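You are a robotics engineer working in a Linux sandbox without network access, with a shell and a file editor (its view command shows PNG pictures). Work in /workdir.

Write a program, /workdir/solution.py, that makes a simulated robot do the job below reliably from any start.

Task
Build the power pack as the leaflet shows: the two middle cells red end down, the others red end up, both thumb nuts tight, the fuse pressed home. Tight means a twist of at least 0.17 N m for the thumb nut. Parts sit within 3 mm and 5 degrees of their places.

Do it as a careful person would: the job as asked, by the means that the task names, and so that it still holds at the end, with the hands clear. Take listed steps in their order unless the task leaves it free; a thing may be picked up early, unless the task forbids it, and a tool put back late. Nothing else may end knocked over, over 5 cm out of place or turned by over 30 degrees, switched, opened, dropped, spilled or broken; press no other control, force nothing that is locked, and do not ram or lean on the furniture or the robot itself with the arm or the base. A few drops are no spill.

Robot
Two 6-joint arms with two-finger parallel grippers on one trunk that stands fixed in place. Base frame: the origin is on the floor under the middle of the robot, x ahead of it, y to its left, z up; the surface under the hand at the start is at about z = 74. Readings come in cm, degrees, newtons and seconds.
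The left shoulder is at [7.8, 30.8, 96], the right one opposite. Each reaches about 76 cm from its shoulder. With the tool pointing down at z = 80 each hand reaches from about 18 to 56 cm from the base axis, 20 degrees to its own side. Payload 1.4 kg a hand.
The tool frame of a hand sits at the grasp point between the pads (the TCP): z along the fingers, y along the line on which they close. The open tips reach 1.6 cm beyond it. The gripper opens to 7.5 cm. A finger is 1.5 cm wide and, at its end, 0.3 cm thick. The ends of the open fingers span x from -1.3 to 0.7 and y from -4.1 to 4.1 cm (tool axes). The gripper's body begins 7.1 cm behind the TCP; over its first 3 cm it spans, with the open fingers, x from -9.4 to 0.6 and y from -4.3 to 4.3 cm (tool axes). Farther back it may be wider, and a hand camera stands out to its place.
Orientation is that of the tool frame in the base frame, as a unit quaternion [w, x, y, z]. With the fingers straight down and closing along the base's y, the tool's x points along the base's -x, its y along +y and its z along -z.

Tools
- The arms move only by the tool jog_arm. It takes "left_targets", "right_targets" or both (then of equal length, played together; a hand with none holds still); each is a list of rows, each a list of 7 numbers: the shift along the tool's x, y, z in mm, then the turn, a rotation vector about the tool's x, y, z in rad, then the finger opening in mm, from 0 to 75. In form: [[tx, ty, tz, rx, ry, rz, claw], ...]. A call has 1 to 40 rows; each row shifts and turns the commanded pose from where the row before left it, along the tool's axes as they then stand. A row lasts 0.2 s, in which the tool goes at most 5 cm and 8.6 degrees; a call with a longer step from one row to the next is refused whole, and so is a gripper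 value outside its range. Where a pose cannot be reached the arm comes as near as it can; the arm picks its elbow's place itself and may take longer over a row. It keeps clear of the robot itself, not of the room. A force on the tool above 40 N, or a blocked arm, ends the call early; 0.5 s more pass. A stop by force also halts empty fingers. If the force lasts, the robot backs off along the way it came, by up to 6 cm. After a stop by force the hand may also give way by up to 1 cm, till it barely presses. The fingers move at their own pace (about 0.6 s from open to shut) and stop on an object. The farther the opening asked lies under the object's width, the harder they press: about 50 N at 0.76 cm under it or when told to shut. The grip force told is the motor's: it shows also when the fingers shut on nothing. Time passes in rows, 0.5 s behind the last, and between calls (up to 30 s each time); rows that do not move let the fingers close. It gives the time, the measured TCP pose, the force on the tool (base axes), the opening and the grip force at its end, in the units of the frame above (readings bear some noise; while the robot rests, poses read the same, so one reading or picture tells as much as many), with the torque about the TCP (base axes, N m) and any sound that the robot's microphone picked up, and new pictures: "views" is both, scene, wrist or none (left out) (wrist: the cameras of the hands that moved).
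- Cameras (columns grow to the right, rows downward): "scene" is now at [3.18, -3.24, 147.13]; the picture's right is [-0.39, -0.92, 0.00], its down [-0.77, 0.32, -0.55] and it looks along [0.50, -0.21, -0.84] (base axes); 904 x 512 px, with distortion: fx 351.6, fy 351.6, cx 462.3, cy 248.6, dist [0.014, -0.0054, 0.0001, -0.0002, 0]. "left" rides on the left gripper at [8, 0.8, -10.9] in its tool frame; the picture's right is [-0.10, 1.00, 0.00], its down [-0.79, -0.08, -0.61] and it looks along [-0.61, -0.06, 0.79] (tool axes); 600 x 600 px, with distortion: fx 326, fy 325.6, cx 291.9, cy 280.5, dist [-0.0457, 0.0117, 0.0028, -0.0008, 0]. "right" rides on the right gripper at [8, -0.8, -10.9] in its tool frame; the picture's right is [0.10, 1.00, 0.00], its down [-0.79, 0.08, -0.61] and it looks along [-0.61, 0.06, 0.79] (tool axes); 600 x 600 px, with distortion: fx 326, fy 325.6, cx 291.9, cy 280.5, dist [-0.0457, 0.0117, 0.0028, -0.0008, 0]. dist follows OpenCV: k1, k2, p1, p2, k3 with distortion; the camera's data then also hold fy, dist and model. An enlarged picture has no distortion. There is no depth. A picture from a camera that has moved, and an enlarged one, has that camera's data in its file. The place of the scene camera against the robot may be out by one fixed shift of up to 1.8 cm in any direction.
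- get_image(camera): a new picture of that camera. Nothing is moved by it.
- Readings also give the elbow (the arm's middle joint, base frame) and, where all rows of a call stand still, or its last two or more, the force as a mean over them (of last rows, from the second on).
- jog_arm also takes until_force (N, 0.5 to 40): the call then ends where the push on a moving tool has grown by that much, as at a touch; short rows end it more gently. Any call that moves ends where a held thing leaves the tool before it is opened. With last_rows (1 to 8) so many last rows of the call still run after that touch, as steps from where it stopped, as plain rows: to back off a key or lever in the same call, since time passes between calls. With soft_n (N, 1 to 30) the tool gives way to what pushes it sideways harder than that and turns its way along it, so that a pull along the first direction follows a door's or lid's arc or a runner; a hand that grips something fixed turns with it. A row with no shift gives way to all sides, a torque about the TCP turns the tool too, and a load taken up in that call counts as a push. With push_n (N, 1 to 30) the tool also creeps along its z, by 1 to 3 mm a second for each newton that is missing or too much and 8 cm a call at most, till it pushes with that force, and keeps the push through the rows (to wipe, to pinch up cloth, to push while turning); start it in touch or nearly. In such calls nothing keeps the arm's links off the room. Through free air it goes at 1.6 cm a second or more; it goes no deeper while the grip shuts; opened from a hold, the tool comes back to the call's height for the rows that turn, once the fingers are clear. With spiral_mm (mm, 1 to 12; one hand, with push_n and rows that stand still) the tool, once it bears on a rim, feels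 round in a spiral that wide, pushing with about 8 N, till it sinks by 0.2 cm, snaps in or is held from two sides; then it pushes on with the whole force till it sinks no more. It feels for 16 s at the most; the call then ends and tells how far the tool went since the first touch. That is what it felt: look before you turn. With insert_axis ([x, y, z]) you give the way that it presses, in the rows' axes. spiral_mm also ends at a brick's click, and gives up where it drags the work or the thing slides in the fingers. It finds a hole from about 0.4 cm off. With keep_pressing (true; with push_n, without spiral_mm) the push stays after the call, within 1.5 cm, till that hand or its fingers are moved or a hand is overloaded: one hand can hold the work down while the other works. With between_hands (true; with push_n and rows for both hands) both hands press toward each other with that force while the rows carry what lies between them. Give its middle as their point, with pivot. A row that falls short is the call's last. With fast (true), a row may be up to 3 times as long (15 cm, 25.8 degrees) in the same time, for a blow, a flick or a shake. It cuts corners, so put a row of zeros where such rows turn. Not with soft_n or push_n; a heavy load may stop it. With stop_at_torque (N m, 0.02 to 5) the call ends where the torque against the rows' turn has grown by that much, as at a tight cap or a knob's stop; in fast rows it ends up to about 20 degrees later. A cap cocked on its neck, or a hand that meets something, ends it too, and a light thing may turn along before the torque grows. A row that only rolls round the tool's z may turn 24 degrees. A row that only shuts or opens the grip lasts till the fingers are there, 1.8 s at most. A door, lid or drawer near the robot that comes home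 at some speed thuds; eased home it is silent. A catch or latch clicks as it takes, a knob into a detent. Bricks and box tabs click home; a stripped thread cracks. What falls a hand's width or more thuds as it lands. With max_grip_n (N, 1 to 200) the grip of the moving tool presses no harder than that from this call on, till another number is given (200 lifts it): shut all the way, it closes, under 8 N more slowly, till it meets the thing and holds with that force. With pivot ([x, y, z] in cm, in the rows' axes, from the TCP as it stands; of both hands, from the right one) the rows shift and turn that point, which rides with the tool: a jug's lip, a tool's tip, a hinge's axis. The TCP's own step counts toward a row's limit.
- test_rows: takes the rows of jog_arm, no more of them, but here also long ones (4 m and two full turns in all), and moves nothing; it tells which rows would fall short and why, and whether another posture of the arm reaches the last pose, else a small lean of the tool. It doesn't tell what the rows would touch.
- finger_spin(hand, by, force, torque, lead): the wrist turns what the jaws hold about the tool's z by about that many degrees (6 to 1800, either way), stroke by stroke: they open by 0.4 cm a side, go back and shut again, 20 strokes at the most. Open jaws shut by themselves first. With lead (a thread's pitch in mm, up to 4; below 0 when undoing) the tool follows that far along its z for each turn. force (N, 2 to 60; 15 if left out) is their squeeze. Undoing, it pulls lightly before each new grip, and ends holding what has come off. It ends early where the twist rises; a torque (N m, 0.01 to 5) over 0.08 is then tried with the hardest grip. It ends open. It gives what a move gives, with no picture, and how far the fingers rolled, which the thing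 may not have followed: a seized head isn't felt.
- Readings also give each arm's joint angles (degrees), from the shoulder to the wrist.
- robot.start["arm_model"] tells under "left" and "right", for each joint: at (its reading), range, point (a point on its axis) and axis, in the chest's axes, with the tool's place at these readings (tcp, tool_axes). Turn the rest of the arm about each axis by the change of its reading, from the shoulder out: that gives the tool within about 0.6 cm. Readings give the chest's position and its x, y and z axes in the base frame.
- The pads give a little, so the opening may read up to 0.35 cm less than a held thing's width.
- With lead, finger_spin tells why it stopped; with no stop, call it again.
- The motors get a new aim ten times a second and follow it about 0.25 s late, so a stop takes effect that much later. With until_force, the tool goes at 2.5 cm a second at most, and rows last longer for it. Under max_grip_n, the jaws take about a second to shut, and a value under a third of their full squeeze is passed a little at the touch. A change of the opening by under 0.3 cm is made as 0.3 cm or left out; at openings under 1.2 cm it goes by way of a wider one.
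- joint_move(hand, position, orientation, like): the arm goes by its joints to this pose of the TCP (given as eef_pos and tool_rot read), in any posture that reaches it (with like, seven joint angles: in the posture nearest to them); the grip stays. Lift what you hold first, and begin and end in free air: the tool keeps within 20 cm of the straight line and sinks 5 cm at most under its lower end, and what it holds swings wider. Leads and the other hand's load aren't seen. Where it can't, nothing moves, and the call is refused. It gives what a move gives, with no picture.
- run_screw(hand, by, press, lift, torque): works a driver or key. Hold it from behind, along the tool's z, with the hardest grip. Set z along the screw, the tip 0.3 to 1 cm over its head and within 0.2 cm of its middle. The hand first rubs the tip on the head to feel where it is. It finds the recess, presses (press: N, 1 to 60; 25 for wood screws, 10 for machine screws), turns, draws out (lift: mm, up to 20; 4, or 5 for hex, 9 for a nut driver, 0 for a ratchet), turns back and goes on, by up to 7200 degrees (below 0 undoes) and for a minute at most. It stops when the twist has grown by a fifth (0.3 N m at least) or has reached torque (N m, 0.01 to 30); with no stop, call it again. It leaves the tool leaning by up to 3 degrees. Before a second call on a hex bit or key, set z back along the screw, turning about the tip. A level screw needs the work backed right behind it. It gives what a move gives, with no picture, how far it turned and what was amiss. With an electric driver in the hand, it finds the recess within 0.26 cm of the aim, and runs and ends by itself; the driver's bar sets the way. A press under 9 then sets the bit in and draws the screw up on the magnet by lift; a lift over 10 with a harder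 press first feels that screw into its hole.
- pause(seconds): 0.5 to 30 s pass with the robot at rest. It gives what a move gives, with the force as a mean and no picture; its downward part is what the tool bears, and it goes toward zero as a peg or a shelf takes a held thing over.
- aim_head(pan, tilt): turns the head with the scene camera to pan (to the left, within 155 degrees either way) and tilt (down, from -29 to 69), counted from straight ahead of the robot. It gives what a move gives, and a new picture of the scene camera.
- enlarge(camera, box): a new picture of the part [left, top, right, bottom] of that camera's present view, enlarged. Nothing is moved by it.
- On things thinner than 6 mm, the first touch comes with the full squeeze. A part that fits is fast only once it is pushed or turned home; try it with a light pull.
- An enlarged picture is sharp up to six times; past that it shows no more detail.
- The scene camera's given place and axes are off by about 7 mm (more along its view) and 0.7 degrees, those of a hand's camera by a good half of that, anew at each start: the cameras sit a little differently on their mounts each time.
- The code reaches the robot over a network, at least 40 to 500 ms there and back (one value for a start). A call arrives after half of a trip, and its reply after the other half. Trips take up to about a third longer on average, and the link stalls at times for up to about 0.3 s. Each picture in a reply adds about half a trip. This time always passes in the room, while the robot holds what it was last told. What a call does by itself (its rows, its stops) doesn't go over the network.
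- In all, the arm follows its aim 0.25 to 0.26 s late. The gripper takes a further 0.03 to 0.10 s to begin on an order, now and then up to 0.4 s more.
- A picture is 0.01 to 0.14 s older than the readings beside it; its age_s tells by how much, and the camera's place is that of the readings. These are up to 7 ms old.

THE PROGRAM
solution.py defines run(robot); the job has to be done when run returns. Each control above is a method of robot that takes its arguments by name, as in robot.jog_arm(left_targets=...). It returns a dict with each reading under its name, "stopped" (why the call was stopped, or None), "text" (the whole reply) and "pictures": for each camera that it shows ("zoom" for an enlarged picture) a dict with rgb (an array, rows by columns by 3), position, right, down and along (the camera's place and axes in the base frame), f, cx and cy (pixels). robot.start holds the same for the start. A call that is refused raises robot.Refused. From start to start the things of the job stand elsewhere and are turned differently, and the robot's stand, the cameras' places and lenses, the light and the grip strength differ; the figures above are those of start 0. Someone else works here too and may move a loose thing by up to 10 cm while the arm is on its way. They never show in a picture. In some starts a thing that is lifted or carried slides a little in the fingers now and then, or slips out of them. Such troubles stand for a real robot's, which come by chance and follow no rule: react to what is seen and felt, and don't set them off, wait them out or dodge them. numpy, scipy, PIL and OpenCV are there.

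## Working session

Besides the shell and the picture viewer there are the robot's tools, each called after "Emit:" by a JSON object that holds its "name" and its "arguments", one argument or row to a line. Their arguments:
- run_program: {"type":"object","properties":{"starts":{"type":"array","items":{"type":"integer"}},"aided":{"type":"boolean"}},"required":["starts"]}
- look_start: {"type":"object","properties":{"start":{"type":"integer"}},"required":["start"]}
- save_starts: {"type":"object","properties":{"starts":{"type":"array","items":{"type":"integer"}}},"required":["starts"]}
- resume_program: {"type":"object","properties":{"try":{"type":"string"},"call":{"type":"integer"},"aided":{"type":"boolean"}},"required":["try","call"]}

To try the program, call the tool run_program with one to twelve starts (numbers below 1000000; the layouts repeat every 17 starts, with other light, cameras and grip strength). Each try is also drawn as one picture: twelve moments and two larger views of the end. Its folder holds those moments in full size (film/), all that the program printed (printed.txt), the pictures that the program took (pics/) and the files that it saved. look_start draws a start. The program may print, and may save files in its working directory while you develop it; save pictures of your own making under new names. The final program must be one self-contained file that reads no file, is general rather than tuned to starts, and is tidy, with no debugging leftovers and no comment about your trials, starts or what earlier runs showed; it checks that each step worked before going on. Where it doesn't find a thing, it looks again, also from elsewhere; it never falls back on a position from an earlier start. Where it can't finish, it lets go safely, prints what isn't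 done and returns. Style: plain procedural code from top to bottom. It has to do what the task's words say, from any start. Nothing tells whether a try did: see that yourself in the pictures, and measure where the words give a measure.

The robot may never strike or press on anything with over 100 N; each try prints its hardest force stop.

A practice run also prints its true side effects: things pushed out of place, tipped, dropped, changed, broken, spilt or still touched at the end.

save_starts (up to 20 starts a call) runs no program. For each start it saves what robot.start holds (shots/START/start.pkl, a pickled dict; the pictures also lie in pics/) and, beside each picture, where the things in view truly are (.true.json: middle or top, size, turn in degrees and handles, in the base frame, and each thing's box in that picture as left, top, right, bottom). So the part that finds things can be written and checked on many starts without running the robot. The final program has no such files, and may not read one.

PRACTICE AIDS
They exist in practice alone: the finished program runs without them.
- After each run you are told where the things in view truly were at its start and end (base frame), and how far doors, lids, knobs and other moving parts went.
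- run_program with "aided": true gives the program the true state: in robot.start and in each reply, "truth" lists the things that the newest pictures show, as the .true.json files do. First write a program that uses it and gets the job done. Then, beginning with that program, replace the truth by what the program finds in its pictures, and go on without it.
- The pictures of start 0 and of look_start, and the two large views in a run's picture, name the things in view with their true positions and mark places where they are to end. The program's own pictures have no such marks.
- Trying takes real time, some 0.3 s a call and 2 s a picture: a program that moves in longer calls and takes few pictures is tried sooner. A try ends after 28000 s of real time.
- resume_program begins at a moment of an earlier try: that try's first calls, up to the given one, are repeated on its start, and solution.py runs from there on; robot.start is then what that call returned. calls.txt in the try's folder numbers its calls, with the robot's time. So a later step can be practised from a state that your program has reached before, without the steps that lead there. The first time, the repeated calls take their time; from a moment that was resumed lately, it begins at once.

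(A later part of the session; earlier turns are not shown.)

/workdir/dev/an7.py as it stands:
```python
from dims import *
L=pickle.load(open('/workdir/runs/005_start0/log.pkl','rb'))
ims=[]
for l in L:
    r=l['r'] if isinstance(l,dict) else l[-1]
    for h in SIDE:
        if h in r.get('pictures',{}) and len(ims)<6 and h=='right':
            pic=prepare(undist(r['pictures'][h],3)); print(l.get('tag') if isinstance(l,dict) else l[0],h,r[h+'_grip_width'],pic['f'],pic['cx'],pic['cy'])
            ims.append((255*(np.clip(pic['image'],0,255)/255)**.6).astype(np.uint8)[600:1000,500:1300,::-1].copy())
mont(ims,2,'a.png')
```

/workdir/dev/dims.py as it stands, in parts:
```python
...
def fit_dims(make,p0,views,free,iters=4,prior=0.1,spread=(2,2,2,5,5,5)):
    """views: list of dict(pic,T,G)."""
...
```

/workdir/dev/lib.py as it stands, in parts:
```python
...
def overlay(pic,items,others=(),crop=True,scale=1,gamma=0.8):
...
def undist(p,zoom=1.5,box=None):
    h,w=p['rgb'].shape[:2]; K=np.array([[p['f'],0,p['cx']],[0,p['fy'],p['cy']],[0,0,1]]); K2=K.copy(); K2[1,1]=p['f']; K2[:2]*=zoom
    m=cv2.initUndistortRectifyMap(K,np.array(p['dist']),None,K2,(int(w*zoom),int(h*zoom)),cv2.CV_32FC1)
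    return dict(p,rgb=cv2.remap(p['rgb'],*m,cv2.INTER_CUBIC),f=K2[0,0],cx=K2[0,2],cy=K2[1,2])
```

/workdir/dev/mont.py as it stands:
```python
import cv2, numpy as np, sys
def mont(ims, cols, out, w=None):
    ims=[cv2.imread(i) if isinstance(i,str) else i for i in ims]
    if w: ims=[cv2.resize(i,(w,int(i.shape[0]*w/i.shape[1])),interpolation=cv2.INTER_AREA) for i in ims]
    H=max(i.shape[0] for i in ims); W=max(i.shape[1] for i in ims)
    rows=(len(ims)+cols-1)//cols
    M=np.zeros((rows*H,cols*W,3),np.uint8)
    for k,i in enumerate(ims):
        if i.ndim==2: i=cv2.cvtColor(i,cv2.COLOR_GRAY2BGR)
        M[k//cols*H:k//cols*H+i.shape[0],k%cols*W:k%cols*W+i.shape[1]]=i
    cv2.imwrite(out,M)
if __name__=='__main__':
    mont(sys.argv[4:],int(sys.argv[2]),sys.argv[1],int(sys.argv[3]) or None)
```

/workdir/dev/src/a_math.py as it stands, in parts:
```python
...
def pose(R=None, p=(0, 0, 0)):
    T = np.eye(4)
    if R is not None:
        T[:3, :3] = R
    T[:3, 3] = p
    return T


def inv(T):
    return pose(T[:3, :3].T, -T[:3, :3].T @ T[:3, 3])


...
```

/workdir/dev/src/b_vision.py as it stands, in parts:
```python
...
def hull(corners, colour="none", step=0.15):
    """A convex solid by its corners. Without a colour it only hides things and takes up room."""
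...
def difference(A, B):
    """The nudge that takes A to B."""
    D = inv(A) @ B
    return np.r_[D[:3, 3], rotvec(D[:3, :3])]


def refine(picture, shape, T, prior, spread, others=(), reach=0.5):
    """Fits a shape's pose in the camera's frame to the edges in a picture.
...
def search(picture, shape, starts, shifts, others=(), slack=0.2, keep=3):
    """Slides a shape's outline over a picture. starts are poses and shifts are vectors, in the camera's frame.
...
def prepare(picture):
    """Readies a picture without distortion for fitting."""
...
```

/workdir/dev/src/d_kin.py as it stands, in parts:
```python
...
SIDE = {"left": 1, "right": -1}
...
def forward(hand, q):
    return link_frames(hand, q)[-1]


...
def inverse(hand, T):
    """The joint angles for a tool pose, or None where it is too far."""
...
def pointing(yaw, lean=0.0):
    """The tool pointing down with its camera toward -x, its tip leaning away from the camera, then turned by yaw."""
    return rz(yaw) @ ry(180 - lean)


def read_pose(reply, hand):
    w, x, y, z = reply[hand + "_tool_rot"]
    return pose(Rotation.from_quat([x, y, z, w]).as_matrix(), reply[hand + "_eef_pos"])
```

View /workdir/dev/a.png

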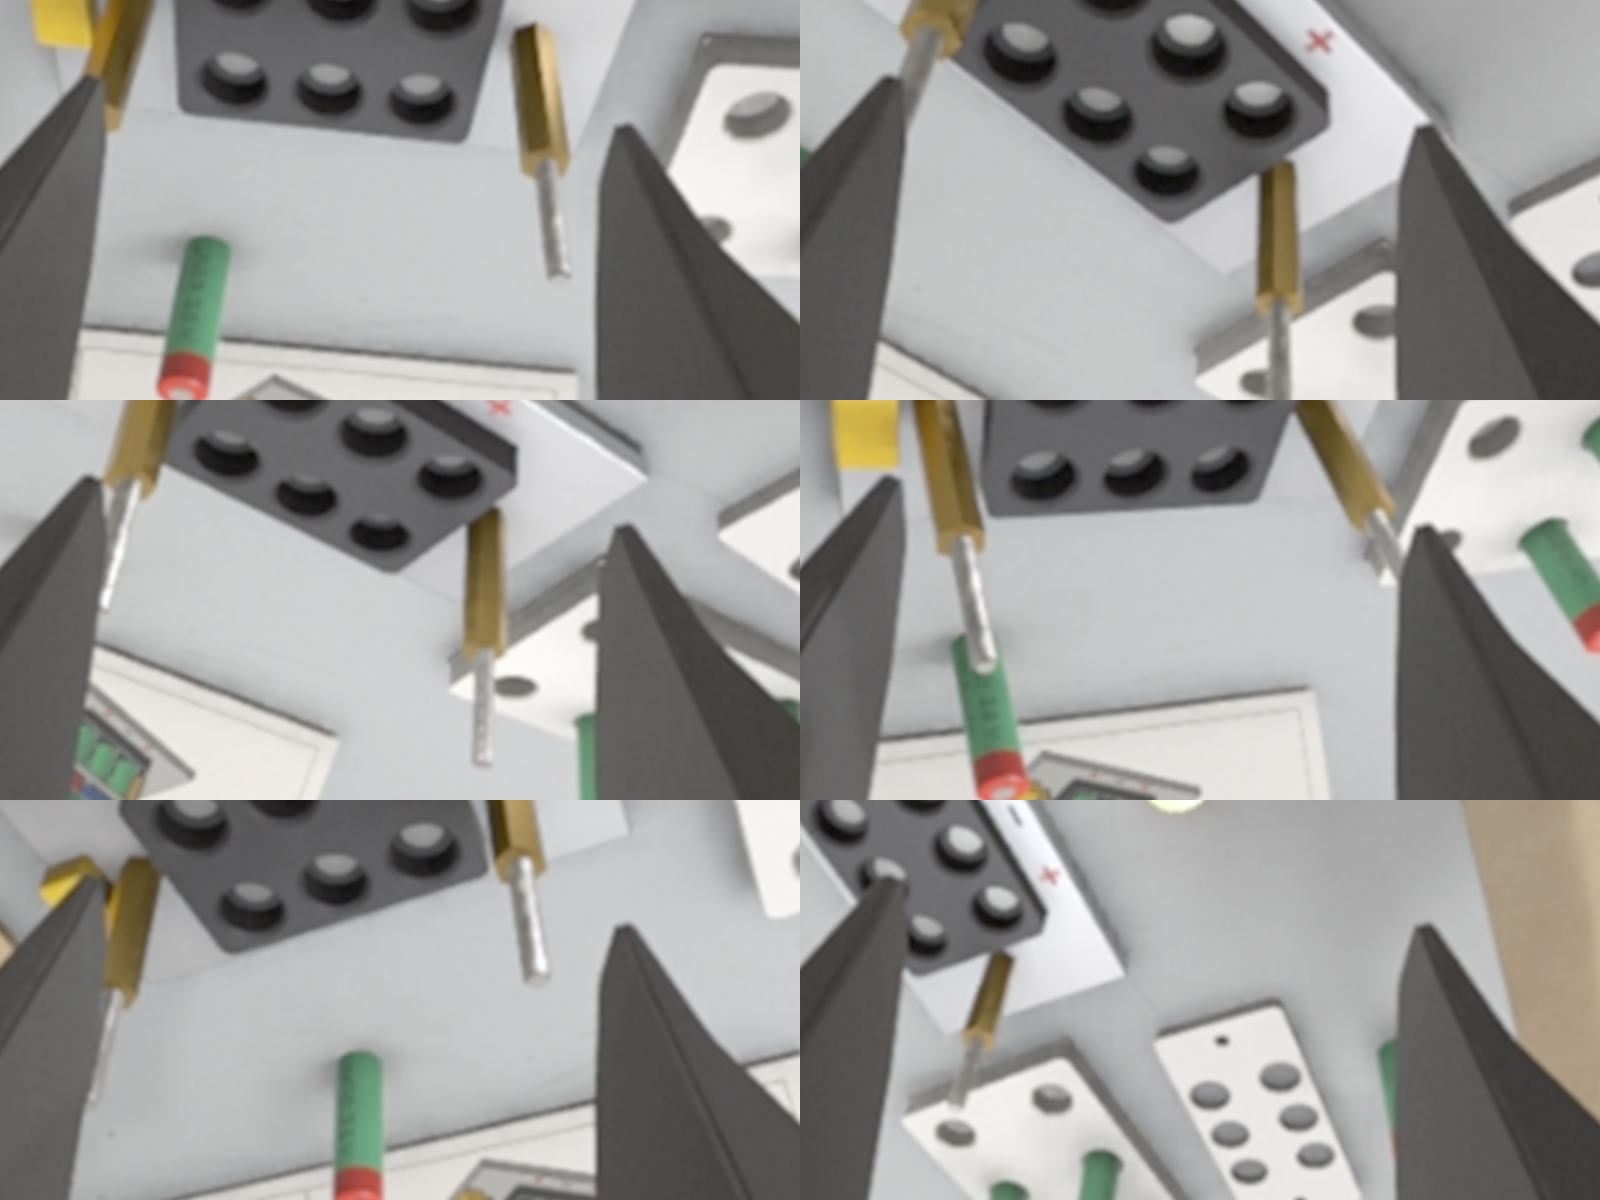

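```bash
cd /workdir/dev; sed -i "s/and h=='right':/and h=='right' and l['tag']=='grip':/" an7.py; python3 an7.py; sed -n 1,60p exp/e2.py | tail -32
```

```text
grip right 7.49 978.0 875.6999999999999 841.5
grip right 0.0 978.0 875.6999999999999 841.5
grip right 7.49 978.0 875.6999999999999 841.5
grip right 7.49 978.0 875.6999999999999 841.5
grip right 2.02 978.0 875.6999999999999 841.5
grip right 0.0 978.0 875.6999999999999 841.5
LOG=[]
def run(robot):
    cmd={h:read(robot.start,h) for h in SIDE}
    def go(h,T,claw=75,views='none',hold=0,tag=''):
        rows=rows_between(cmd[h],T,claw)+[[0,0,0,0,0,0,claw]]*hold
        r=robot.jog_arm(**{h+'_targets':rows},views=views); cmd[h]=T
        LOG.append(dict(h=h,cmd=T,tag=tag,r=r,claw=claw))
        if r['stopped']: print(tag,r['stopped'])
        return r
    def zoom(cam,box,tag):
        r=robot.enlarge(camera=cam,box=box); LOG.append(dict(tag=tag,r=r,h=cam))
    CAM=np.array([8,0,-10.9]); AL=np.array([-0.61,0,0.79])
    B=np.array([49.3,-1.8,76.])
    for h in ('right','left'):
        s=SIDE[h]
        for (yaw,pitch,roll,dist) in [(0,0,0,88),(0,-10,0,88),(-40*s,-10,0,88),(-40*s,10,0,88),(-80*s,0,0,88),(-110*s,0,0,88),(-60*s,10,15*s,88),(-30*s,-20,0,88),(0,-10,20*s,88),(30*s,-10,0,88),(-30*s,0,-20*s,88),(-30*s,0,0,96),(-30*s,10,0,100),(-30*s,0,0,88)]:
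            R=down(yaw,pitch,roll)
            d=R@ry(10)@AL
            T=pose(R,B-d*((B-R@CAM)[2]-dist)/d[2]-R@CAM)
            q=ik(h,T)
            if q is None or (q<LO).any() or (q>HI).any() or T[2,3]<86.5: print('skip',h,yaw,pitch,roll,T[:3,3],q); continue
            go(h,T,hold=8,views='wrist',tag='view')
        go(h,pose(down(),(28,40*s,96)))
    robot.aim_head(pan=0,tilt=55)
    h='right'
    for T,claw in ((pose(down(60),(36,-8,97)),75),(pose(down(60)@ry(0),(36,-8,97)),0),(pose(rz(90)@ry(90),(35,10,102)),75),(pose(rz(90)@ry(90)@rz(90),(35,10,102)),75),(pose(rz(90)@ry(90)@rz(90),(35,10,102)),20),(pose(rz(90)@ry(90)@rz(-90),(35,10,102)),0)):
        q=ik(h,T); print(q)
        r=go(h,T,claw=claw,hold=8,views='both',tag='grip')
        p=r['pictures']['scene']; c=inv(campose(p))@(T@[-1,0,-5,1]); u=c[0]/c[2]*p['f']+p['cx']; v=c[1]/c[2]*p['f']+p['cy']
        zoom('scene',[int(u-130),int(v-80),int(u+130),int(v+80)],'gripzoom')
    pickle.dump(LOG,open('log.pkl','wb'))
```

View /workdir/dev/a.png

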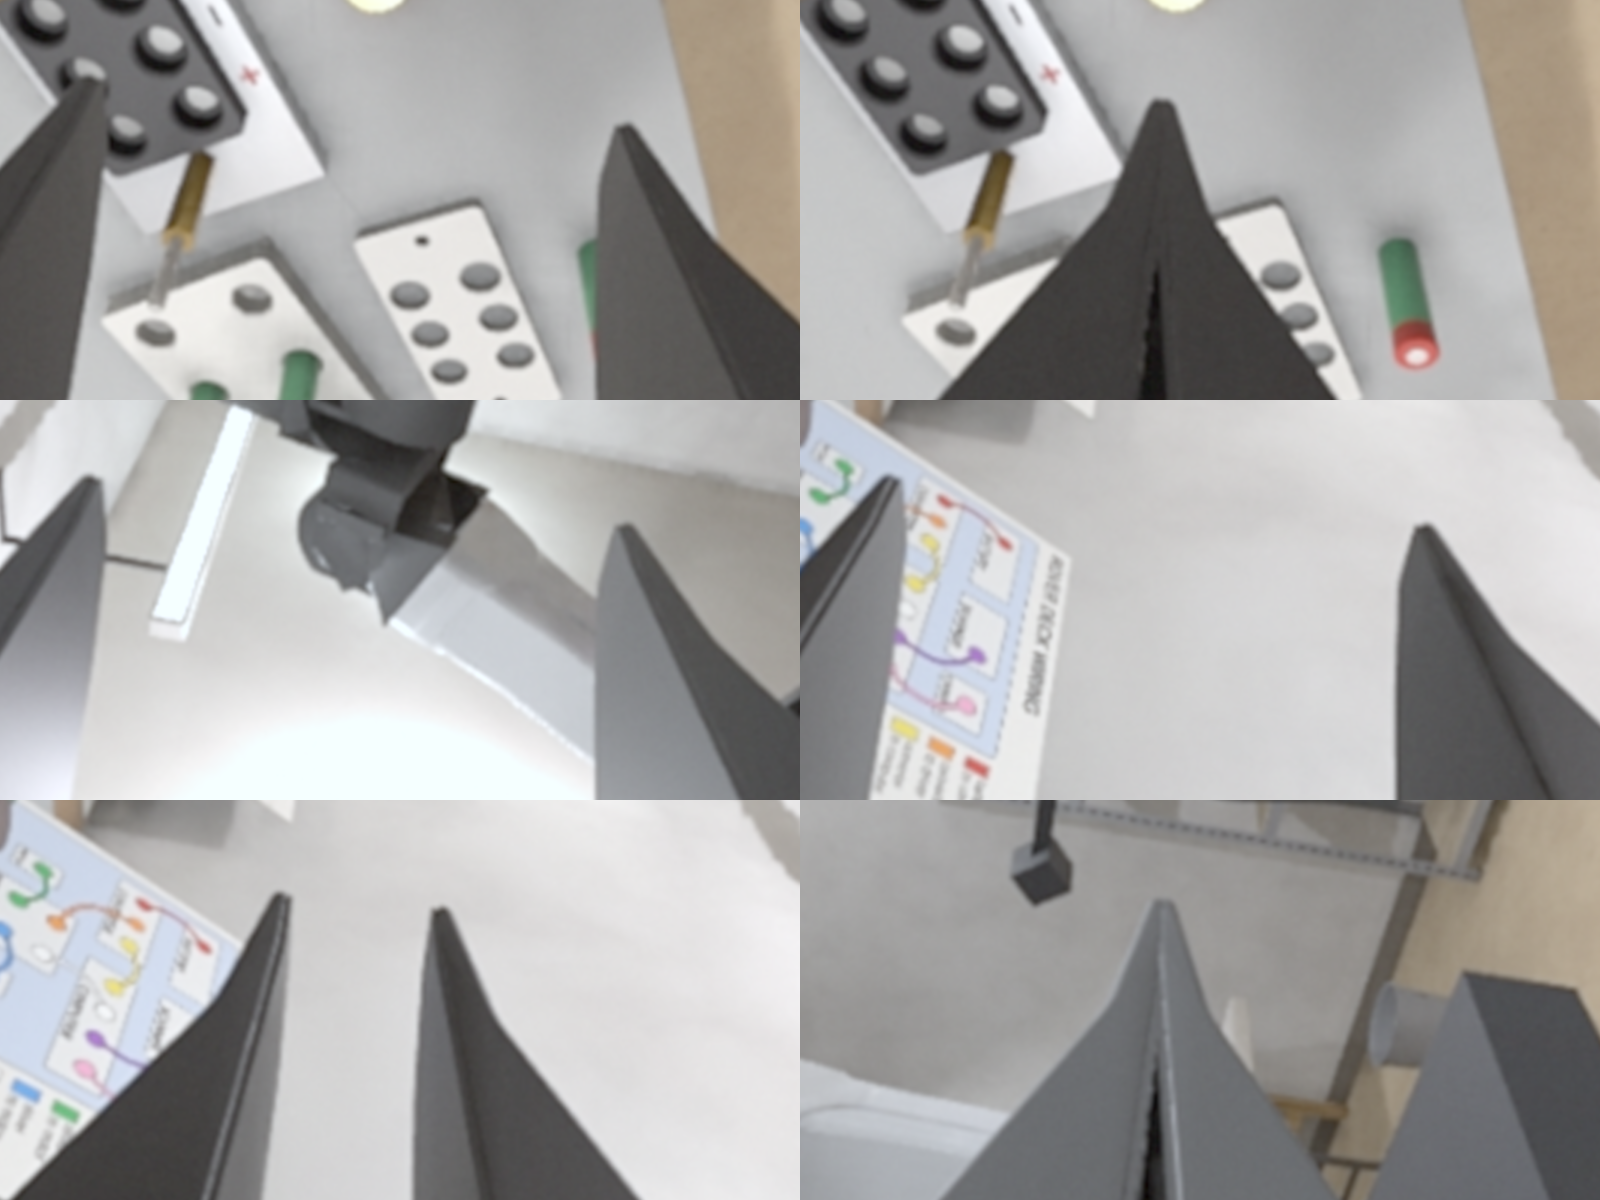

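```bash
cd /workdir/dev; cat > an5.py <<'E'
from dims import *
def make(p):
    lv=[(p['az'],p['a0'],p['a1'],p['ai'],p['at']),(p['bz'],p['b0'],p['b1'],p['bi'],p['bt']),(-4,p['d0'],p['d1'],p['di'],p['dt'])]
    S=[hull([(x,s*(3.745+y),z) for z,x0,x1,i,t in L for x,y in ((x0,i),(x1,i),(x0,i+.05),(x1,t))],'black',step=.08) for s in (-1,1) for L in zip(lv,lv[1:])]
    for s in S: s['edges']=s['edges'][s['edges'][:,2]>-3]
    return S
p0=dict(az=1.0,bz=-.8,a0=-.5,a1=.6,ai=0.02,at=.25,b0=-2.5,b1=.62,bi=0.02,bt=.65,d0=-5.7,d1=.65,di=0.02,dt=2.4)
V=[];S=make(p0)
R=pickle.load(open('an6.pkl','rb'))
for r in R:
    T0=inv(r['M']); T,sc,n=refine(r['pic'],S,T0,T0,(.1,.1,.1,.02,.02,.02)); V.append(dict(pic=r['pic'],T=T,T0=T0,G=[],spread=(.05,.05,.05,.02,.02,.02)))
    print(sc,n,difference(T0,T))
p=fit_dims(make,p0,V,[k for k in p0 if k not in ('a1','az','ai','bi','di','b1','d1')],iters=6,prior=.3)
S=make(p)
for v in V:
    T,sc,n=refine(v['pic'],S,v['T'],v['T0'],(.5,.5,.5,.02,.02,.02),reach=.2); v['T']=T; print(sc,difference(v['T0'],T))
mont([overlay(v['pic'],[(S,v['T'])],gamma=.6) for v in V[:4]],2,'a.png')
D=[]
for s in range(17):
    d=pickle.load(open(f'/workdir/shots/{s}/start.pkl','rb'))
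    for h in SIDE:
        pic=prepare(undist(d['pictures'][h])); T0=inv(pic['frame'])@read_pose(d,h)
        g=np.arange(-.8,.81,.1); sh=np.array([(a,b,c) for a in g for b in g for c in (-1,-.5,0,.5,1)])
        T=search(pic,S,[T0],sh,slack=.12,keep=1)[0][1]
        T,sc,n=refine(pic,S,T,T0,(.5,.5,.5,.02,.02,.02),reach=.3); D.append([*(inv(T)[:3,3]-inv(T0)[:3,3]),sc])
D=np.array(D); print(D[[0,1,28,29]],D[::2].mean(0),D[1::2].mean(0),D.std(0),np.sort(D[:,3]))
E
python3 an5.py
```

```text
0.3699138536791006 300 [ 0.01 -0.05 -0.01 -0.   -0.    0.  ]
0.3475714358108718 300 [-0.05  0.09  0.03 -0.   -0.    0.  ]
0.3037484355003568 300 [-0.09 -0.07  0.1   0.    0.   -0.  ]
0.3548578754811926 300 [ 0.06  0.05 -0.09 -0.   -0.    0.  ]
0 rms 1.284 score 0.422 bias px 1.61 {'bz': -0.941, 'a0': -0.492, 'at': 0.229, 'b0': -2.011, 'bt': 0.557, 'd0': -5.241, 'dt': 2.299}
1 rms 1.225 score 0.551 bias px 0.27 {'bz': -0.78, 'a0': -0.532, 'at': 0.273, 'b0': -2.014, 'bt': 0.573, 'd0': -3.519, 'dt': 1.197}
2 rms 0.900 score 0.806 bias px -0.64 {'bz': -0.614, 'a0': -0.561, 'at': 0.321, 'b0': -1.953, 'bt': 0.571, 'd0': -4.026, 'dt': 1.324}
3 rms 0.771 score 0.885 bias px -0.00 {'bz': -0.527, 'a0': -0.537, 'at': 0.316, 'b0': -1.834, 'bt': 0.522, 'd0': -4.045, 'dt': 1.39}
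4 rms 0.802 score 0.887 bias px 0.05 {'bz': -0.403, 'a0': -0.517, 'at': 0.321, 'b0': -1.743, 'bt': 0.487, 'd0': -4.048, 'dt': 1.428}
5 rms 0.821 score 0.885 bias px 0.19 {'bz': -0.287, 'a0': -0.489, 'at': 0.321, 'b0': -1.65, 'bt': 0.457, 'd0': -4.048, 'dt': 1.438}
0.8653350576767368 [-0.02 -0.05  0.17  0.    0.   -0.  ]
0.8737707995721096 [-0.1   0.08  0.3   0.    0.   -0.  ]
0.866362920652323 [-0.18 -0.06  0.53  0.    0.   -0.  ]
0.8844600596248983 [ 0.03  0.05  0.13  0.    0.   -0.  ]
[[ 0.36  0.18 -0.84  0.76]
 [-0.27  0.42 -0.65  0.76]
 [-0.21  0.05 -0.07  0.81]
 [ 0.22 -0.01 -0.75  0.78]] [-0.06 -0.06 -0.41  0.77] [-0.01  0.09 -0.5   0.79] [0.27 0.26 0.34 0.05] [0.66 0.68 0.7  0.71 0.72 0.74 0.74 0.75 0.76 0.76 0.76 0.76 0.76 0.76 0.78 0.78 0.78 0.78 0.79 0.79 0.79 0.79 0.8  0.81 0.81 0.82 0.82 0.82 0.82 0.83 0.85 0.85 0.86 0.87]
```

View /workdir/dev/a.png

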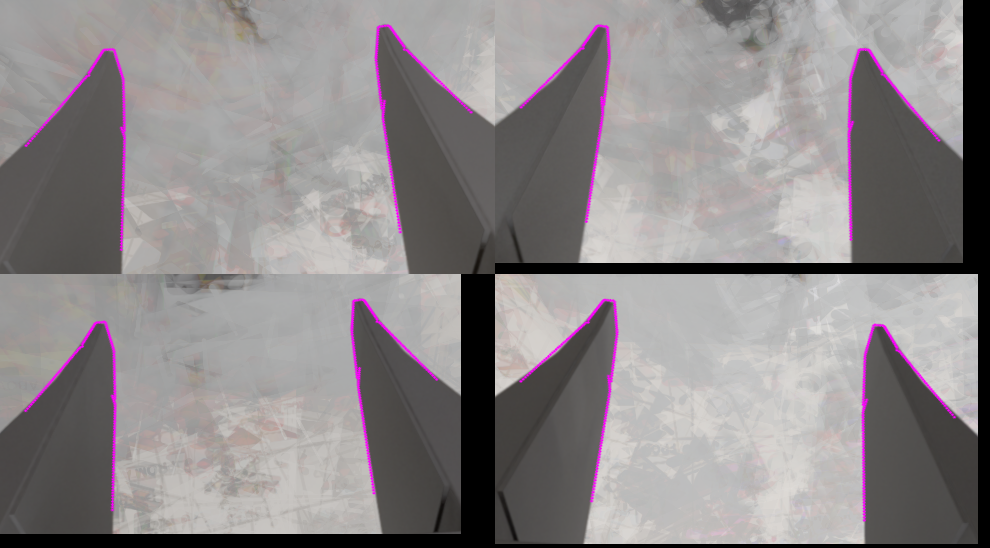

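```bash
cd /workdir/dev; cat > an5.py <<'E'
from dims import *
def make(p):
    S=[]
    for s in (-1,1):
        face=[(p['a1'],p['az']),(p['a0'],p['az']),(p['b0'],0),(p['d0'],-4),(p['a1'],-4)]
        S.append(hull([(x,s*(3.765+y),z) for x,z in face for y in (0,0.02)],'black',step=.08))
        for L in (((p['az'],p['at']),(p['kz'],p['kt']),(-4,p['kt'])),((p['kz']+1,0.1),(-4,p['dt']))):
            S.append(hull([(p['a1']-x,s*(3.765+y),z) for z,t in L for y in (0.01,t) for x in (0.01,.03)],'black',step=.08))
    for s in S: s['edges']=s['edges'][s['edges'][:,2]>-3]
    return S
p0=dict(az=1.3,kz=-1.3,a0=-.5,a1=.6,at=.25,b0=-1.7,kt=.6,d0=-4.6,dt=1.7)
V=[];S=make(p0)
R=pickle.load(open('an6.pkl','rb'))
for r in R:
    T0=inv(r['M']); T,sc,n=refine(r['pic'],S,T0,T0,(.5,.5,.5,.02,.02,.02)); V.append(dict(pic=r['pic'],T=T,T0=T0,G=[],spread=(.5,.5,.5,.02,.02,.02)))
    print(sc,n,difference(T0,T))
p=fit_dims(make,p0,V,[k for k in p0 if k not in ('a1','az','at')],iters=8,prior=.5)
S=make(p)
for v in V:
    T,sc,n=refine(v['pic'],S,v['T'],v['T0'],(.5,.5,.5,.02,.02,.02),reach=.2); v['T']=T; print(sc,inv(T)[:3,3]-inv(v['T0'])[:3,3])
mont([overlay(v['pic'],[(S,v['T'])],gamma=.6,scale=1.5) for v in V[:4]],2,'a.png')
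D=[]
for s in range(17):
    d=pickle.load(open(f'/workdir/shots/{s}/start.pkl','rb'))
    for h in SIDE:
        pic=prepare(undist(d['pictures'][h])); T0=inv(pic['frame'])@read_pose(d,h)
        g=np.arange(-.8,.81,.1); sh=np.array([(a,b,c) for a in g for b in g for c in (-1,-.5,0,.5,1)])
        T=search(pic,S,[T0],sh,slack=.12,keep=1)[0][1]
        T,sc,n=refine(pic,S,T,T0,(.5,.5,.5,.02,.02,.02),reach=.3); D.append([*(inv(T)[:3,3]-inv(T0)[:3,3]),sc])
D=np.array(D); print(D[[0,1,28,29]],D[::2].mean(0),D[1::2].mean(0),D.std(0),np.sort(D[:,3]))
E
python3 an5.py
```

```text
0.8109830975384444 290 [ 0.12 -0.05 -0.1   0.   -0.   -0.  ]
0.8548419936354703 290 [ 0.04  0.08  0.01  0.   -0.   -0.  ]
0.8528518068088781 291 [-0.04 -0.06  0.24  0.   -0.   -0.  ]
0.8418651931790843 290 [ 0.17  0.05 -0.16  0.   -0.   -0.  ]
0 rms 0.901 score 0.844 bias px -0.39 {'kz': -1.057, 'a0': -0.569, 'b0': -1.8, 'kt': 0.69, 'd0': -4.34, 'dt': 1.851}
1 rms 0.632 score 0.940 bias px 0.74 {'kz': -1.146, 'a0': -0.487, 'b0': -1.668, 'kt': 0.689, 'd0': -4.243, 'dt': 1.896}
2 rms 0.616 score 0.933 bias px 0.80 {'kz': -1.096, 'a0': -0.461, 'b0': -1.66, 'kt': 0.687, 'd0': -4.284, 'dt': 1.901}
3 rms 0.617 score 0.935 bias px 0.86 {'kz': -1.069, 'a0': -0.456, 'b0': -1.658, 'kt': 0.681, 'd0': -4.276, 'dt': 1.893}
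4 rms 0.614 score 0.937 bias px 0.85 {'kz': -1.054, 'a0': -0.456, 'b0': -1.659, 'kt': 0.677, 'd0': -4.278, 'dt': 1.887}
5 rms 0.608 score 0.938 bias px 0.83 {'kz': -1.048, 'a0': -0.458, 'b0': -1.661, 'kt': 0.675, 'd0': -4.278, 'dt': 1.883}
6 rms 0.604 score 0.939 bias px 0.83 {'kz': -1.043, 'a0': -0.459, 'b0': -1.662, 'kt': 0.673, 'd0': -4.278, 'dt': 1.881}
7 rms 0.601 score 0.939 bias px 0.82 {'kz': -1.041, 'a0': -0.459, 'b0': -1.662, 'kt': 0.673, 'd0': -4.277, 'dt': 1.88}
0.9305443616612757 [-0.01  0.05  0.12]
0.9355412915770923 [ 0.07 -0.08 -0.  ]
0.9341141340429017 [ 0.15  0.06 -0.23]
0.9417486575547868 [-0.06 -0.05  0.17]
[[ 0.33  0.18 -0.54  0.78]
 [-0.3   0.42 -0.36  0.85]
 [-0.25  0.04  0.22  0.87]
 [ 0.18 -0.01 -0.45  0.87]] [-0.09 -0.06 -0.12  0.82] [-0.05  0.09 -0.21  0.86] [0.27 0.26 0.33 0.05] [0.74 0.75 0.75 0.78 0.78 0.79 0.79 0.8  0.8  0.8  0.81 0.82 0.83 0.83 0.83 0.84 0.84 0.84 0.85 0.85 0.85 0.86 0.86 0.87 0.87 0.88 0.88 0.89 0.89 0.89 0.91 0.91 0.91 0.93]
```

View /workdir/dev/a.png

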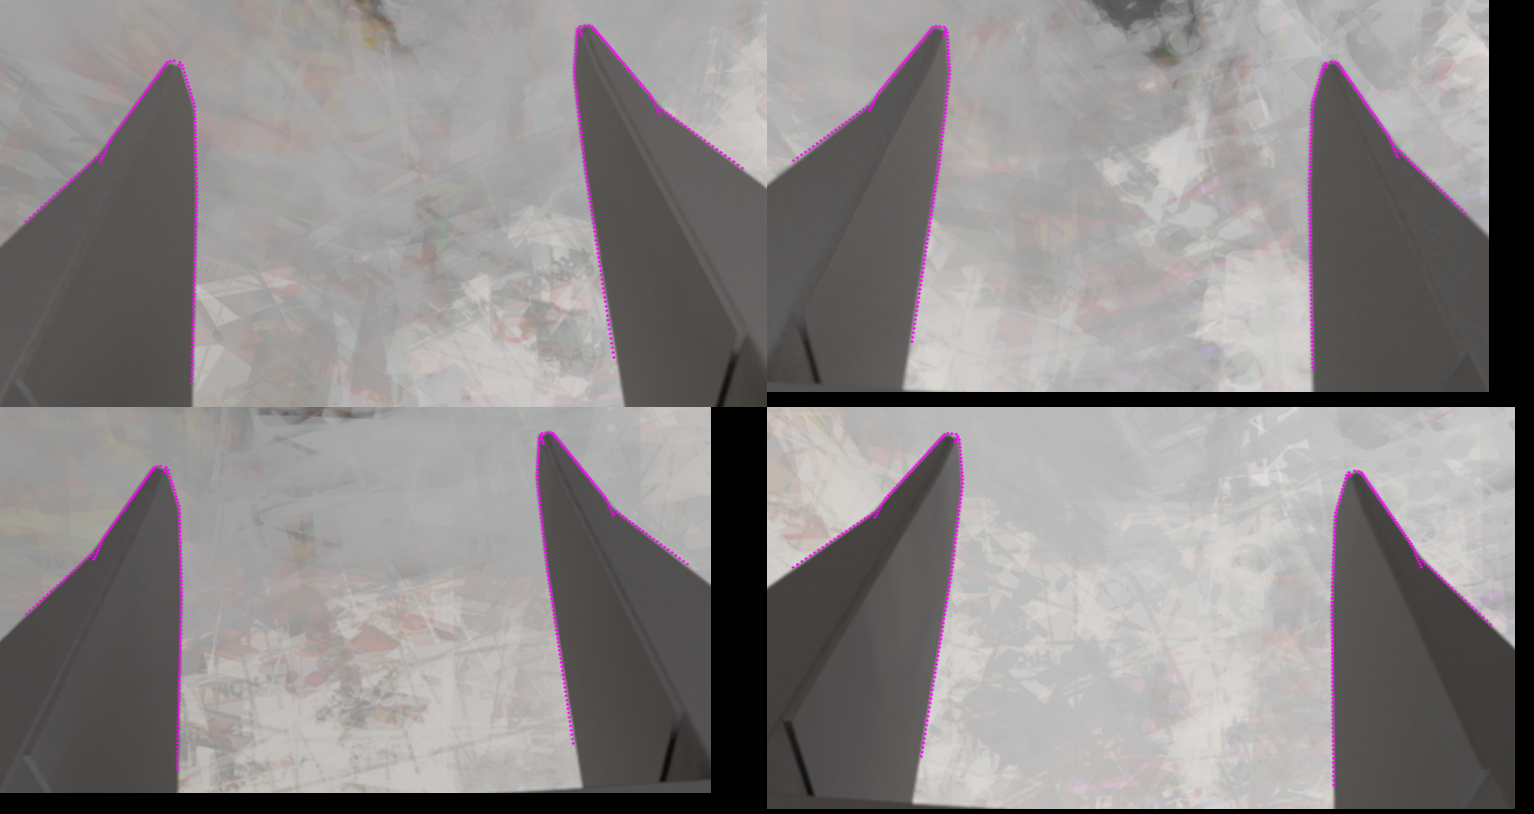

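```bash
cd /workdir/dev; cat > an8.py <<'E'
from lib import *
for run in ('006_start14','006_start0'):
    L=pickle.load(open(f'/workdir/runs/{run}/log.pkl','rb'))
    for h in SIDE:
        U=[l['cmd']-inverse(h,read_pose(l['r'],h)) for l in L if l['h']==h and l['tag']=='up']
        D=[l['cmd']-inverse(h,read_pose(l['r'],h)) for l in L if l['h']==h and l['tag']=='dn']
        Q=np.array([l['cmd'] for l in L if l['h']==h and l['tag']=='dn'])
        U=np.array(U);D=np.array(D);B=(U-D)/2;S=(U+D)/2
        print(run,h,'band',B.mean(0),B.std(0),'sag',S.mean(0),S.std(0))
        if h=='right': print(np.c_[Q[:,1:5].round(0),B,S][:8])
print(L[5]['r']['text'])
E
python3 an8.py
```

```text
006_start14 left band [0.21 1.06 0.79 0.57 0.64 0.62] [0.16 0.17 0.21 0.14 0.09 0.17] sag [ 0.03 -0.08 -0.12 -0.07 -0.16  0.09] [0.12 0.22 0.35 0.24 0.11 0.15]
006_start14 right band [0.3  1.03 0.61 0.67 0.6  0.43] [0.11 0.24 0.44 0.24 0.1  0.09] sag [-0.05 -0.2   0.02 -0.04 -0.04 -0.03] [0.18 0.29 0.55 0.35 0.12 0.19]
[[ 49.    60.    79.    10.     0.34   1.39  -0.72   0.97   0.5    0.51  -0.15   0.     0.03   0.18  -0.08  -0.06]
 [ 24.    94.    53.   -11.     0.34   1.18   0.6    0.78   0.7    0.33   0.09  -0.06  -0.23   0.05   0.02   0.09]
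 [  9.   106.    57.   -13.     0.29   1.13   0.89   0.34   0.46   0.37  -0.04  -0.47   0.25  -0.    -0.25  -0.02]
 [ 40.    62.    79.    -0.     0.32   1.08   1.     0.56   0.62   0.45   0.01  -0.31  -0.83   0.49   0.07  -0.05]
 [  5.   122.    31.   -16.     0.48   0.81   0.78   0.94   0.78   0.52   0.33   0.11  -0.33   0.03   0.18   0.26]
 [ 40.    71.    75.    -4.     0.47   1.03   0.59   0.5    0.47   0.59  -0.05  -0.46   1.    -0.48  -0.08   0.06]
 [ 37.    70.    79.    10.     0.09   0.89   0.47   0.6    0.59   0.35  -0.23  -0.78   1.01  -0.58  -0.02  -0.13]
 [ 30.    81.    69.    16.     0.2    1.07   0.93   0.32   0.74   0.54  -0.31  -0.4    0.33  -0.41  -0.03  -0.39]]
006_start0 left band [0.16 1.08 0.66 0.55 0.59 0.58] [0.06 0.21 0.34 0.14 0.12 0.13] sag [-0.1  -0.14 -0.13 -0.06 -0.05 -0.04] [0.05 0.22 0.35 0.22 0.13 0.06]
006_start0 right band [0.16 1.21 0.71 0.71 0.76 0.55] [0.09 0.25 0.25 0.18 0.08 0.1 ] sag [ 0.04 -0.22 -0.03 -0.07 -0.02  0.08] [0.09 0.14 0.29 0.22 0.14 0.09]
[[ 58.    37.    79.   -12.     0.22   1.32   0.61   0.42   0.94   0.63  -0.03  -0.05  -0.4    0.02  -0.23  -0.08]
 [ 39.    64.    72.   -14.     0.12   1.24   0.76   0.7    0.68   0.59  -0.06   0.04  -0.28   0.17  -0.17  -0.01]
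 [ 58.    40.    77.    10.     0.02   1.56  -0.02   1.05   0.73   0.7    0.03  -0.21   0.27  -0.21  -0.     0.1 ]
 [ 54.    45.    76.     4.     0.1    1.51   0.82   0.62   0.77   0.43  -0.01  -0.09  -0.39   0.27  -0.04   0.04]
 [ 32.    85.    45.   -21.     0.23   1.14   0.58   0.82   0.8    0.45  -0.01  -0.28  -0.25  -0.13  -0.23   0.02]
 [ 26.    90.    43.    10.     0.11   1.16   1.02   0.79   0.72   0.43  -0.01  -0.28  -0.14   0.08  -0.04   0.16]
 [ -2.   122.    33.     5.     0.35   0.69   0.84   0.64   0.68   0.62   0.23  -0.16  -0.45   0.17   0.24   0.21]
 [ 52.    44.    79.    15.     0.09   1.51   0.61   0.54   0.75   0.68   0.05  -0.52   0.26  -0.43   0.1    0.11]]
1.52 times; it has an f, cx and cy of its own
```

```bash
cd /workdir/dev; cat > an8.py <<'E'
from lib import *
L=pickle.load(open(f'/workdir/runs/006_start14/log.pkl','rb'))
print(L[4]['r']); print({k:v for k,v in L[5]['r'].items() if k!='pictures'}); print({k:v for k,v in L[5]['r']['pictures']['zoom'].items() if k!='rgb'})
h='right'
np.set_printoptions(precision=3)
for l in L[:40]:
    if l['h'] and 'left_eef_pos' in l['r']: print(l['tag'],l['r']['left_eef_pos'],l['r']['left_tool_rot'],l['r']['left_joint angles']) if L.index(l)<12 else 0
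E
python3 an8.py 2>&1 | cut -c1-1500
```

```text
{'stopped': None, 'text': "time_s: 17.2\nleft_eef_pos: [26.26, 42.31, 98.03]\nleft_tool_rot: [0.0, -0.004, 1.0, 0.004]\nleft_force: [4.2, 1.2, 1.8]\nleft_mean force: [3.89, 0.86, 1.16]\nleft_ft_torque: [0.09, -0.04, 0.06]\nleft_grip_width: 7.49\nleft_grip_force: 0.1\nleft_joint angles: [-26.3, 0.6, 0.0, 104.0, 75.3, 90.5, -25.9]\nleft_elbow: [8.0, 30.99, 122.39]\nright_eef_pos: [34.38, 0.16, 88.86]\nright_tool_rot: [0.05, 0.764, -0.637, 0.088]\nright_force: [-1.2, -3.8, 0.9]\nright_mean force: [-1.36, -3.14, 0.86]\nright_ft_torque: [0.09, 0.02, 0.0]\nright_grip_width: 7.49\nright_grip_force: 0.0\nright_joint angles: [54.8, 48.0, 0.0, 60.4, 78.2, 99.6, -45.0]\nright_elbow: [18.51, -12.3, 113.71]\nright joints allow a turn about the tool's z of: [170.0, -70.0]\nchest position: [-0.02, -0.01, 96.01]\nchest axes: [[1.0, 0.0, 0.0], [0.0, 1.0, 0.0], [0.0, 0.0, 1.0]]\nhead pan, tilt: [-5.7, 66.8]", 'time_s': 17.2, 'left_eef_pos': [26.26, 42.31, 98.03], 'left_tool_rot': [0.0, -0.004, 1.0, 0.004], 'left_force': [4.2, 1.2, 1.8], 'left_mean force': [3.89, 0.86, 1.16], 'left_ft_torque': [0.09, -0.04, 0.06], 'left_grip_width': 7.49, 'left_grip_force': 0.1, 'left_joint angles': [-26.3, 0.6, 0.0, 104.0, 75.3, 90.5, -25.9], 'left_elbow': [8.0, 30.99, 122.39], 'right_eef_pos': [34.38, 0.16, 88.86], 'right_tool_rot': [0.05, 0.764, -0.637, 0.088], 'right_force': [-1.2, -3.8, 0.9], 'right_mean force': [-1.36, -3.14, 0.86], 'right_ft_torque': [0.09, 0.02, 0.0], 'right_grip_width': 7.49, 'right_gr
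{'stopped': None, 'text': '1.52 times; it has an f, cx and cy of its own', '1.52 times; it has an f, cx and cy of its own': '', 'truth': [{'name': 'pack base', 'centre': [34.4, -0.1, 78.9], 'size': [16.4, 9.0, 9.9], 'yaw': -90.0, 'tilt': 0, 'foot_top_z': [74.0, 83.9]}, {'name': 'cell', 'centre': [47.2, 15.1, 77.2], 'size': [1.8, 1.8, 6.5], 'yaw': -154.0, 'tilt': 0, 'foot_top_z': [74.0, 80.5]}, {'name': 'cell', 'centre': [43.3, 15.0, 77.2], 'size': [1.8, 1.8, 6.5], 'yaw': -141.0, 'tilt': 0, 'foot_top_z': [74.0, 80.5]}, {'name': 'cell', 'centre': [46.4, 4.1, 77.2], 'size': [1.8, 1.8, 6.5], 'yaw': 58.0, 'tilt': 0, 'foot_top_z': [74.0, 80.5]}, {'name': 'cell', 'centre': [34.7, 21.7, 77.6], 'size': [1.8, 1.8, 6.5], 'yaw': -90.0, 'tilt': 0, 'foot_top_z': [74.4, 80.9]}, {'name': 'cell', 'centre': [34.7, 17.1, 77.6], 'size': [1.8, 1.8, 6.5], 'yaw': -90.0, 'tilt': 0, 'foot_top_z': [74.4, 80.9]}, {'name': 'cell', 'centre': [34.7, 12.5, 77.6], 'size': [1.8, 1.8, 6.5], 'yaw': -90.0, 'tilt': 0, 'foot_top_z': [74.4, 80.9]}, {'name': 'spacer frame', 'centre': [22.6, 15.0, 74.4], 'size': [13.2, 5.9, 0.8], 'yaw': -74.0, 'tilt': 0, 'foot_top_z': [74.0, 74.8]}, {'name': 'wide contact cap', 'centre': [37.4, -33.6, 74.6], 'size': [5.2, 5.9, 1.2], 'yaw': 98.0, 'tilt': 0, 'foot_top_z': [74.0, 75.2]}, {'name': 'narrow contact cap', 'centre': [45.1, -4.2, 74.6], 'size': [2.5, 5.9, 1.2], 'yaw': -157.0, 'tilt': 0, 'foot_top_z': [74.0, 75.2]}, {'name': 'protection board', 'centre': [34.6, -20.3, 76.2], 
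{'position': array([ 35.86,  -5.32, 101.22]), 'right': array([-0.96, -0.28, -0.02]), 'down': array([-0.26,  0.86,  0.44]), 'along': array([-0.11,  0.43, -0.9 ]), 'f': 494.6, 'cx': 286.1, 'cy': 399.0, 'age_s': 0.049}
 [26.36, 42.32, 98.06] [0.001, -0.004, 1.0, 0.005] [-26.2, 0.7, 0.0, 103.8, 75.2, 90.5, -25.8]
 [26.32, 42.31, 98.04] [0.0, -0.004, 1.0, 0.005] [-26.2, 0.6, 0.0, 103.9, 75.2, 90.5, -25.9]
Traceback (most recent call last):
  File "/workdir/dev/an8.py", line 7, in <module>
    if l['h'] and 'left_eef_pos' in l['r']: print(l['tag'],l['r']['left_eef_pos'],l['r']['left_tool_rot'],l['r']['left_joint angles']) if L.index(l)<12 else 0
                                                                                                                                          ~~~~~~~^^^
ValueError: The truth value of an array with more than one element is ambiguous. Use a.any() or a.all()
```

```bash
cd /workdir/dev; cat > an8.py <<'E'
from lib import *
L=pickle.load(open(f'/workdir/runs/006_start14/log.pkl','rb'))
np.set_printoptions(precision=3)
for i,l in enumerate(L[:70]):
    if l['h'] and 'left_eef_pos' in l['r'] and (i<12 or i%6==0): print(l['r']['time_s'],l['r']['left_eef_pos'],l['r']['left_tool_rot'],l['r']['left_joint angles'],l['r']['left_mean force'] if 'left_mean force' in l['r'] else '',l['r']['chest position'])
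print(inverse('left',pose(pointing(0),(26,42,98))))
for i,l in enumerate(L[:40]):
    if l['tag'].startswith('view'):
        r=L[i-1]['r']; h=l['h']; C=prepare(l['r']['pictures']['zoom'])['frame']; T=read_pose(r,h); j=np.array(r[h+'_joint angles'])
        qj=np.array([j[0],j[1],j[3],j[4],j[5]-90,j[6]])
        print((inv(T)@C)[:3,3],inverse(h,T)-qj, difference(T,forward(h,qj))[:3])
E
python3 an8.py 2>&1 | cut -c1-1500
```

```text
4.8 [26.36, 42.32, 98.06] [0.001, -0.004, 1.0, 0.005] [-26.2, 0.7, 0.0, 103.8, 75.2, 90.5, -25.8] [4.55, 1.03, 1.7] [-0.02, -0.01, 96.01]
9.8 [26.32, 42.31, 98.04] [0.0, -0.004, 1.0, 0.005] [-26.2, 0.6, 0.0, 103.9, 75.2, 90.5, -25.9] [4.27, 1.03, 1.44] [-0.02, -0.01, 96.01]
14.4 [26.28, 42.31, 98.03] [0.0, -0.004, 1.0, 0.004] [-26.3, 0.6, 0.0, 103.9, 75.3, 90.5, -25.9] [4.03, 0.61, 1.23] [-0.02, -0.01, 96.01]
17.2 [26.26, 42.31, 98.03] [0.0, -0.004, 1.0, 0.004] [-26.3, 0.6, 0.0, 104.0, 75.3, 90.5, -25.9] [3.89, 0.86, 1.16] [-0.02, -0.01, 96.01]
19.8 [26.24, 42.3, 98.02] [-0.001, -0.004, 1.0, 0.004] [-26.3, 0.6, 0.0, 104.0, 75.3, 90.5, -25.9] [3.52, 0.83, 1.06] [-0.02, -0.01, 96.01]
22.6 [26.23, 42.3, 98.02] [-0.001, -0.004, 1.0, 0.004] [-26.3, 0.6, 0.0, 104.0, 75.3, 90.5, -25.9] [3.32, 0.69, 0.88] [-0.02, -0.01, 96.01]
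26.3 [26.2, 42.32, 98.02] [-0.001, -0.004, 1.0, 0.004] [-26.3, 0.5, 0.0, 104.0, 75.3, 90.5, -25.9] [2.8, 0.61, 0.83] [-0.02, -0.01, 96.01]
29.3 [26.18, 42.33, 98.01] [-0.001, -0.004, 1.0, 0.004] [-26.4, 0.5, 0.0, 104.1, 75.3, 90.5, -25.9] [3.07, 0.58, 0.89] [-0.02, -0.01, 96.01]
31.8 [26.17, 42.33, 98.01] [-0.001, -0.004, 1.0, 0.004] [-26.4, 0.5, 0.0, 104.1, 75.3, 90.5, -25.9] [3.28, 0.6, 0.61] [-0.02, -0.01, 96.01]
45.3 [26.13, 42.32, 98.02] [-0.001, -0.004, 1.0, 0.003] [-26.5, 0.4, 0.0, 104.2, 75.3, 90.4, -26.0] [2.55, 0.42, 0.71] [-0.02, -0.01, 96.01]
70.2 [26.04, 42.29, 97.99] [-0.002, -0.004, 1.0, 0.003] [-26.5, 0.3, 0.0, 104.3, 75.3, 90.4, -26.0] [2.2, 0.36, 0.33] [-0.02, -0.01, 96.01]
83.8 [26.02, 42.28, 97.99] [-0.002, -0.004, 1.0, 0.003] [-26.6, 0.3, 0.0, 104.4, 75.4, 90.4, -26.1] [1.63, 0.38, 0.22] [-0.02, -0.01, 96.01]
94.3 [26.01, 42.27, 97.99] [-0.002, -0.004, 1.0, 0.003] [-26.6, 0.2, 0.0, 104.4, 75.4, 90.4, -26.1] [1.62, 0.43, 0.09] [-0.02, -0.01, 96.01]
119.8 [25.99, 42.27, 98.0] [-0.001, -0.004, 1.0, 0.003] [-26.6, 0.2, 0.0, 104.4, 75.4, 90.3, -26.2] [1.16, 0.15, 0.06] [-0.02, -0.01, 96.01]
131.4 [25.98, 42.26, 98.01] [-0.001, -0.004, 1.0, 0.003] [-26.6, 0.1, 0.0, 104.5, 75.4, 90.3, -26.2] [0.72, 0.13, -0.19] [-0.02, -0.01, 96.01]
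144.8 [25.97, 42.26, 98.01] [-0.001, -0.004, 1.0, 0.003] [-26.6, 0.1, 0.0, 104.5, 75.4, 90.3, -26.2] [0.72, 0.06, 0.16] [-0.02, -0.01, 96.01]
[ 26.188  -0.065 104.678  75.387   0.     26.188]
[  7.993  -0.891 -10.969] [ 0.039  0.027 -0.045  0.021 -0.018  0.034] [ 0.032 -0.018  0.004]
[  7.994  -0.871 -10.945] [ 0.023  0.01   0.006 -0.04   0.079 -0.05 ] [ 0.008  0.019 -0.004]
[  7.913  -0.836 -10.947] [ 0.012 -0.073  0.182 -0.196 -0.058 -0.021] [-0.003 -0.019 -0.034]
[  7.927  -0.833 -10.945] [ 0.06  -0.004  0.045  0.032 -0.02  -0.027] [-0.026 -0.045 -0.018]
[  7.967  -0.84  -10.932] [ 0.011  0.094 -0.092  0.089 -0.046  0.061] [-0.    -0.026 -0.023]
[  7.954  -0.848 -10.955] [ 0.061  0.053 -0.086  0.015  0.095  0.066] [ 0.03  -0.012  0.   ]
[  7.933  -0.829 -10.913] [-0.075 -0.006  0.059 -0.047 -0.047 -0.033] [-0.022  0.032 -0.004]
[  7.946  -0.797 -10.951] [ 0.004  0.015 -0.028  0.06   0.006 -0.039] [-0.014  0.001  0.005]
[  7.948  -0.836 -10.929] [ 0.066  0.073 -0.081  0.135 -0.018  0.039] [-0.036 -0.043  0.002]
```

```bash
cd /workdir/dev
cat > build.sh <<'E'
#!/bin/bash
cd /workdir/dev
cat src/*.py ${1:+exp/$1.py} > /workdir/solution.py
python3 -m py_compile /workdir/solution.py && wc -l /workdir/solution.py
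E
chmod +x build.sh
cat > exp/e4.py <<'E'

import pickle,time
LOG=[]
def rows_of(h,qs,claw=75):
    Ts=[forward(h,q) for q in qs]
    return [[*map(float,10*d[:3]),*map(float,d[3:]),claw] for d in (difference(a,b) for a,b in zip(Ts,Ts[1:]))]
def band(q):
    return np.array([.2,.72+.95*np.sin(np.radians(q[1])),.7,.62,.65,.55])
def run(robot):
    rng=np.random.default_rng(int(robot.start['right_eef_pos'][0]*100))
    cmd={h:inverse(h,read_pose(robot.start,h)) for h in SIDE}; now=dict(cmd)
    def send(h,qs,tag,**kw):
        qs=[cmd[h]]+list(qs); r=robot.jog_arm(**{h+'_targets':rows_of(h,qs)},views='none')
        q=inverse(h,read_pose(r,h)); LOG.append(dict(h=h,tag=tag,qs=np.array(qs),q0=now[h],q=q,t=r['time_s'],r={k:v for k,v in r.items() if k.startswith(h)},**kw)); cmd[h]=qs[-1]; now[h]=q
        if r['stopped']: print(tag,r['stopped'])
    def far(h,q):
        n=int(max(3,np.ceil(max(abs(q-now[h]).max()/3.5,np.linalg.norm(forward(h,q)[:3,3]-forward(h,now[h])[:3,3])/3))))
        a=now[h]; s=np.sign(q-a)*band(q)
        qs=[a+s]+[a+s+(q-a)*k/n for k in range(1,n+1)]+[q+s]*3+[q]
        for k in range(0,len(qs),40): send(h,qs[k:k+40],'far',goal=q)
    for h in SIDE: far(h,inverse(h,pose(pointing(0),(26,42*SIDE[h],98))))
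    for h in SIDE:
        s=SIDE[h]
        for (x,y,yaw,lean) in ((28,20,-20,0),(38,10,-50,10),(44,0,-30,30)):
            q0=inverse(h,pose(pointing(yaw*s,lean),(x,y*s,93))); far(h,q0)
            for i in range(22):
                size=(.15,.4,1.5)[i%3]; hold=(1,3)[i//3%2]; gain=(1,.85)[i//6%2]
                d=rng.normal(0,size,6)-.2*(now[h]-q0); a=now[h]; sl=np.sign(d)*band(a)*gain
                send(h,[a+sl,a+sl+d/2,a+sl+d]+[a+sl+d]*hold+[a+d],'step',d=d,hold=hold,gain=gain)
            if x==38:
                for sg in (1,-1):
                    a=now[h]
                    for k in range(1,12): send(h,[a+sg*k*.2*np.array([.4,1,1,1,1,1])]*2,'stair')
                    send(h,[now[h]],'rel')
        far(h,inverse(h,pose(pointing(0),(26,42*SIDE[h],98))))
    pickle.dump(LOG,open('log.pkl','wb'))
E
./build.sh e4
```

```text
473 /workdir/solution.py
```

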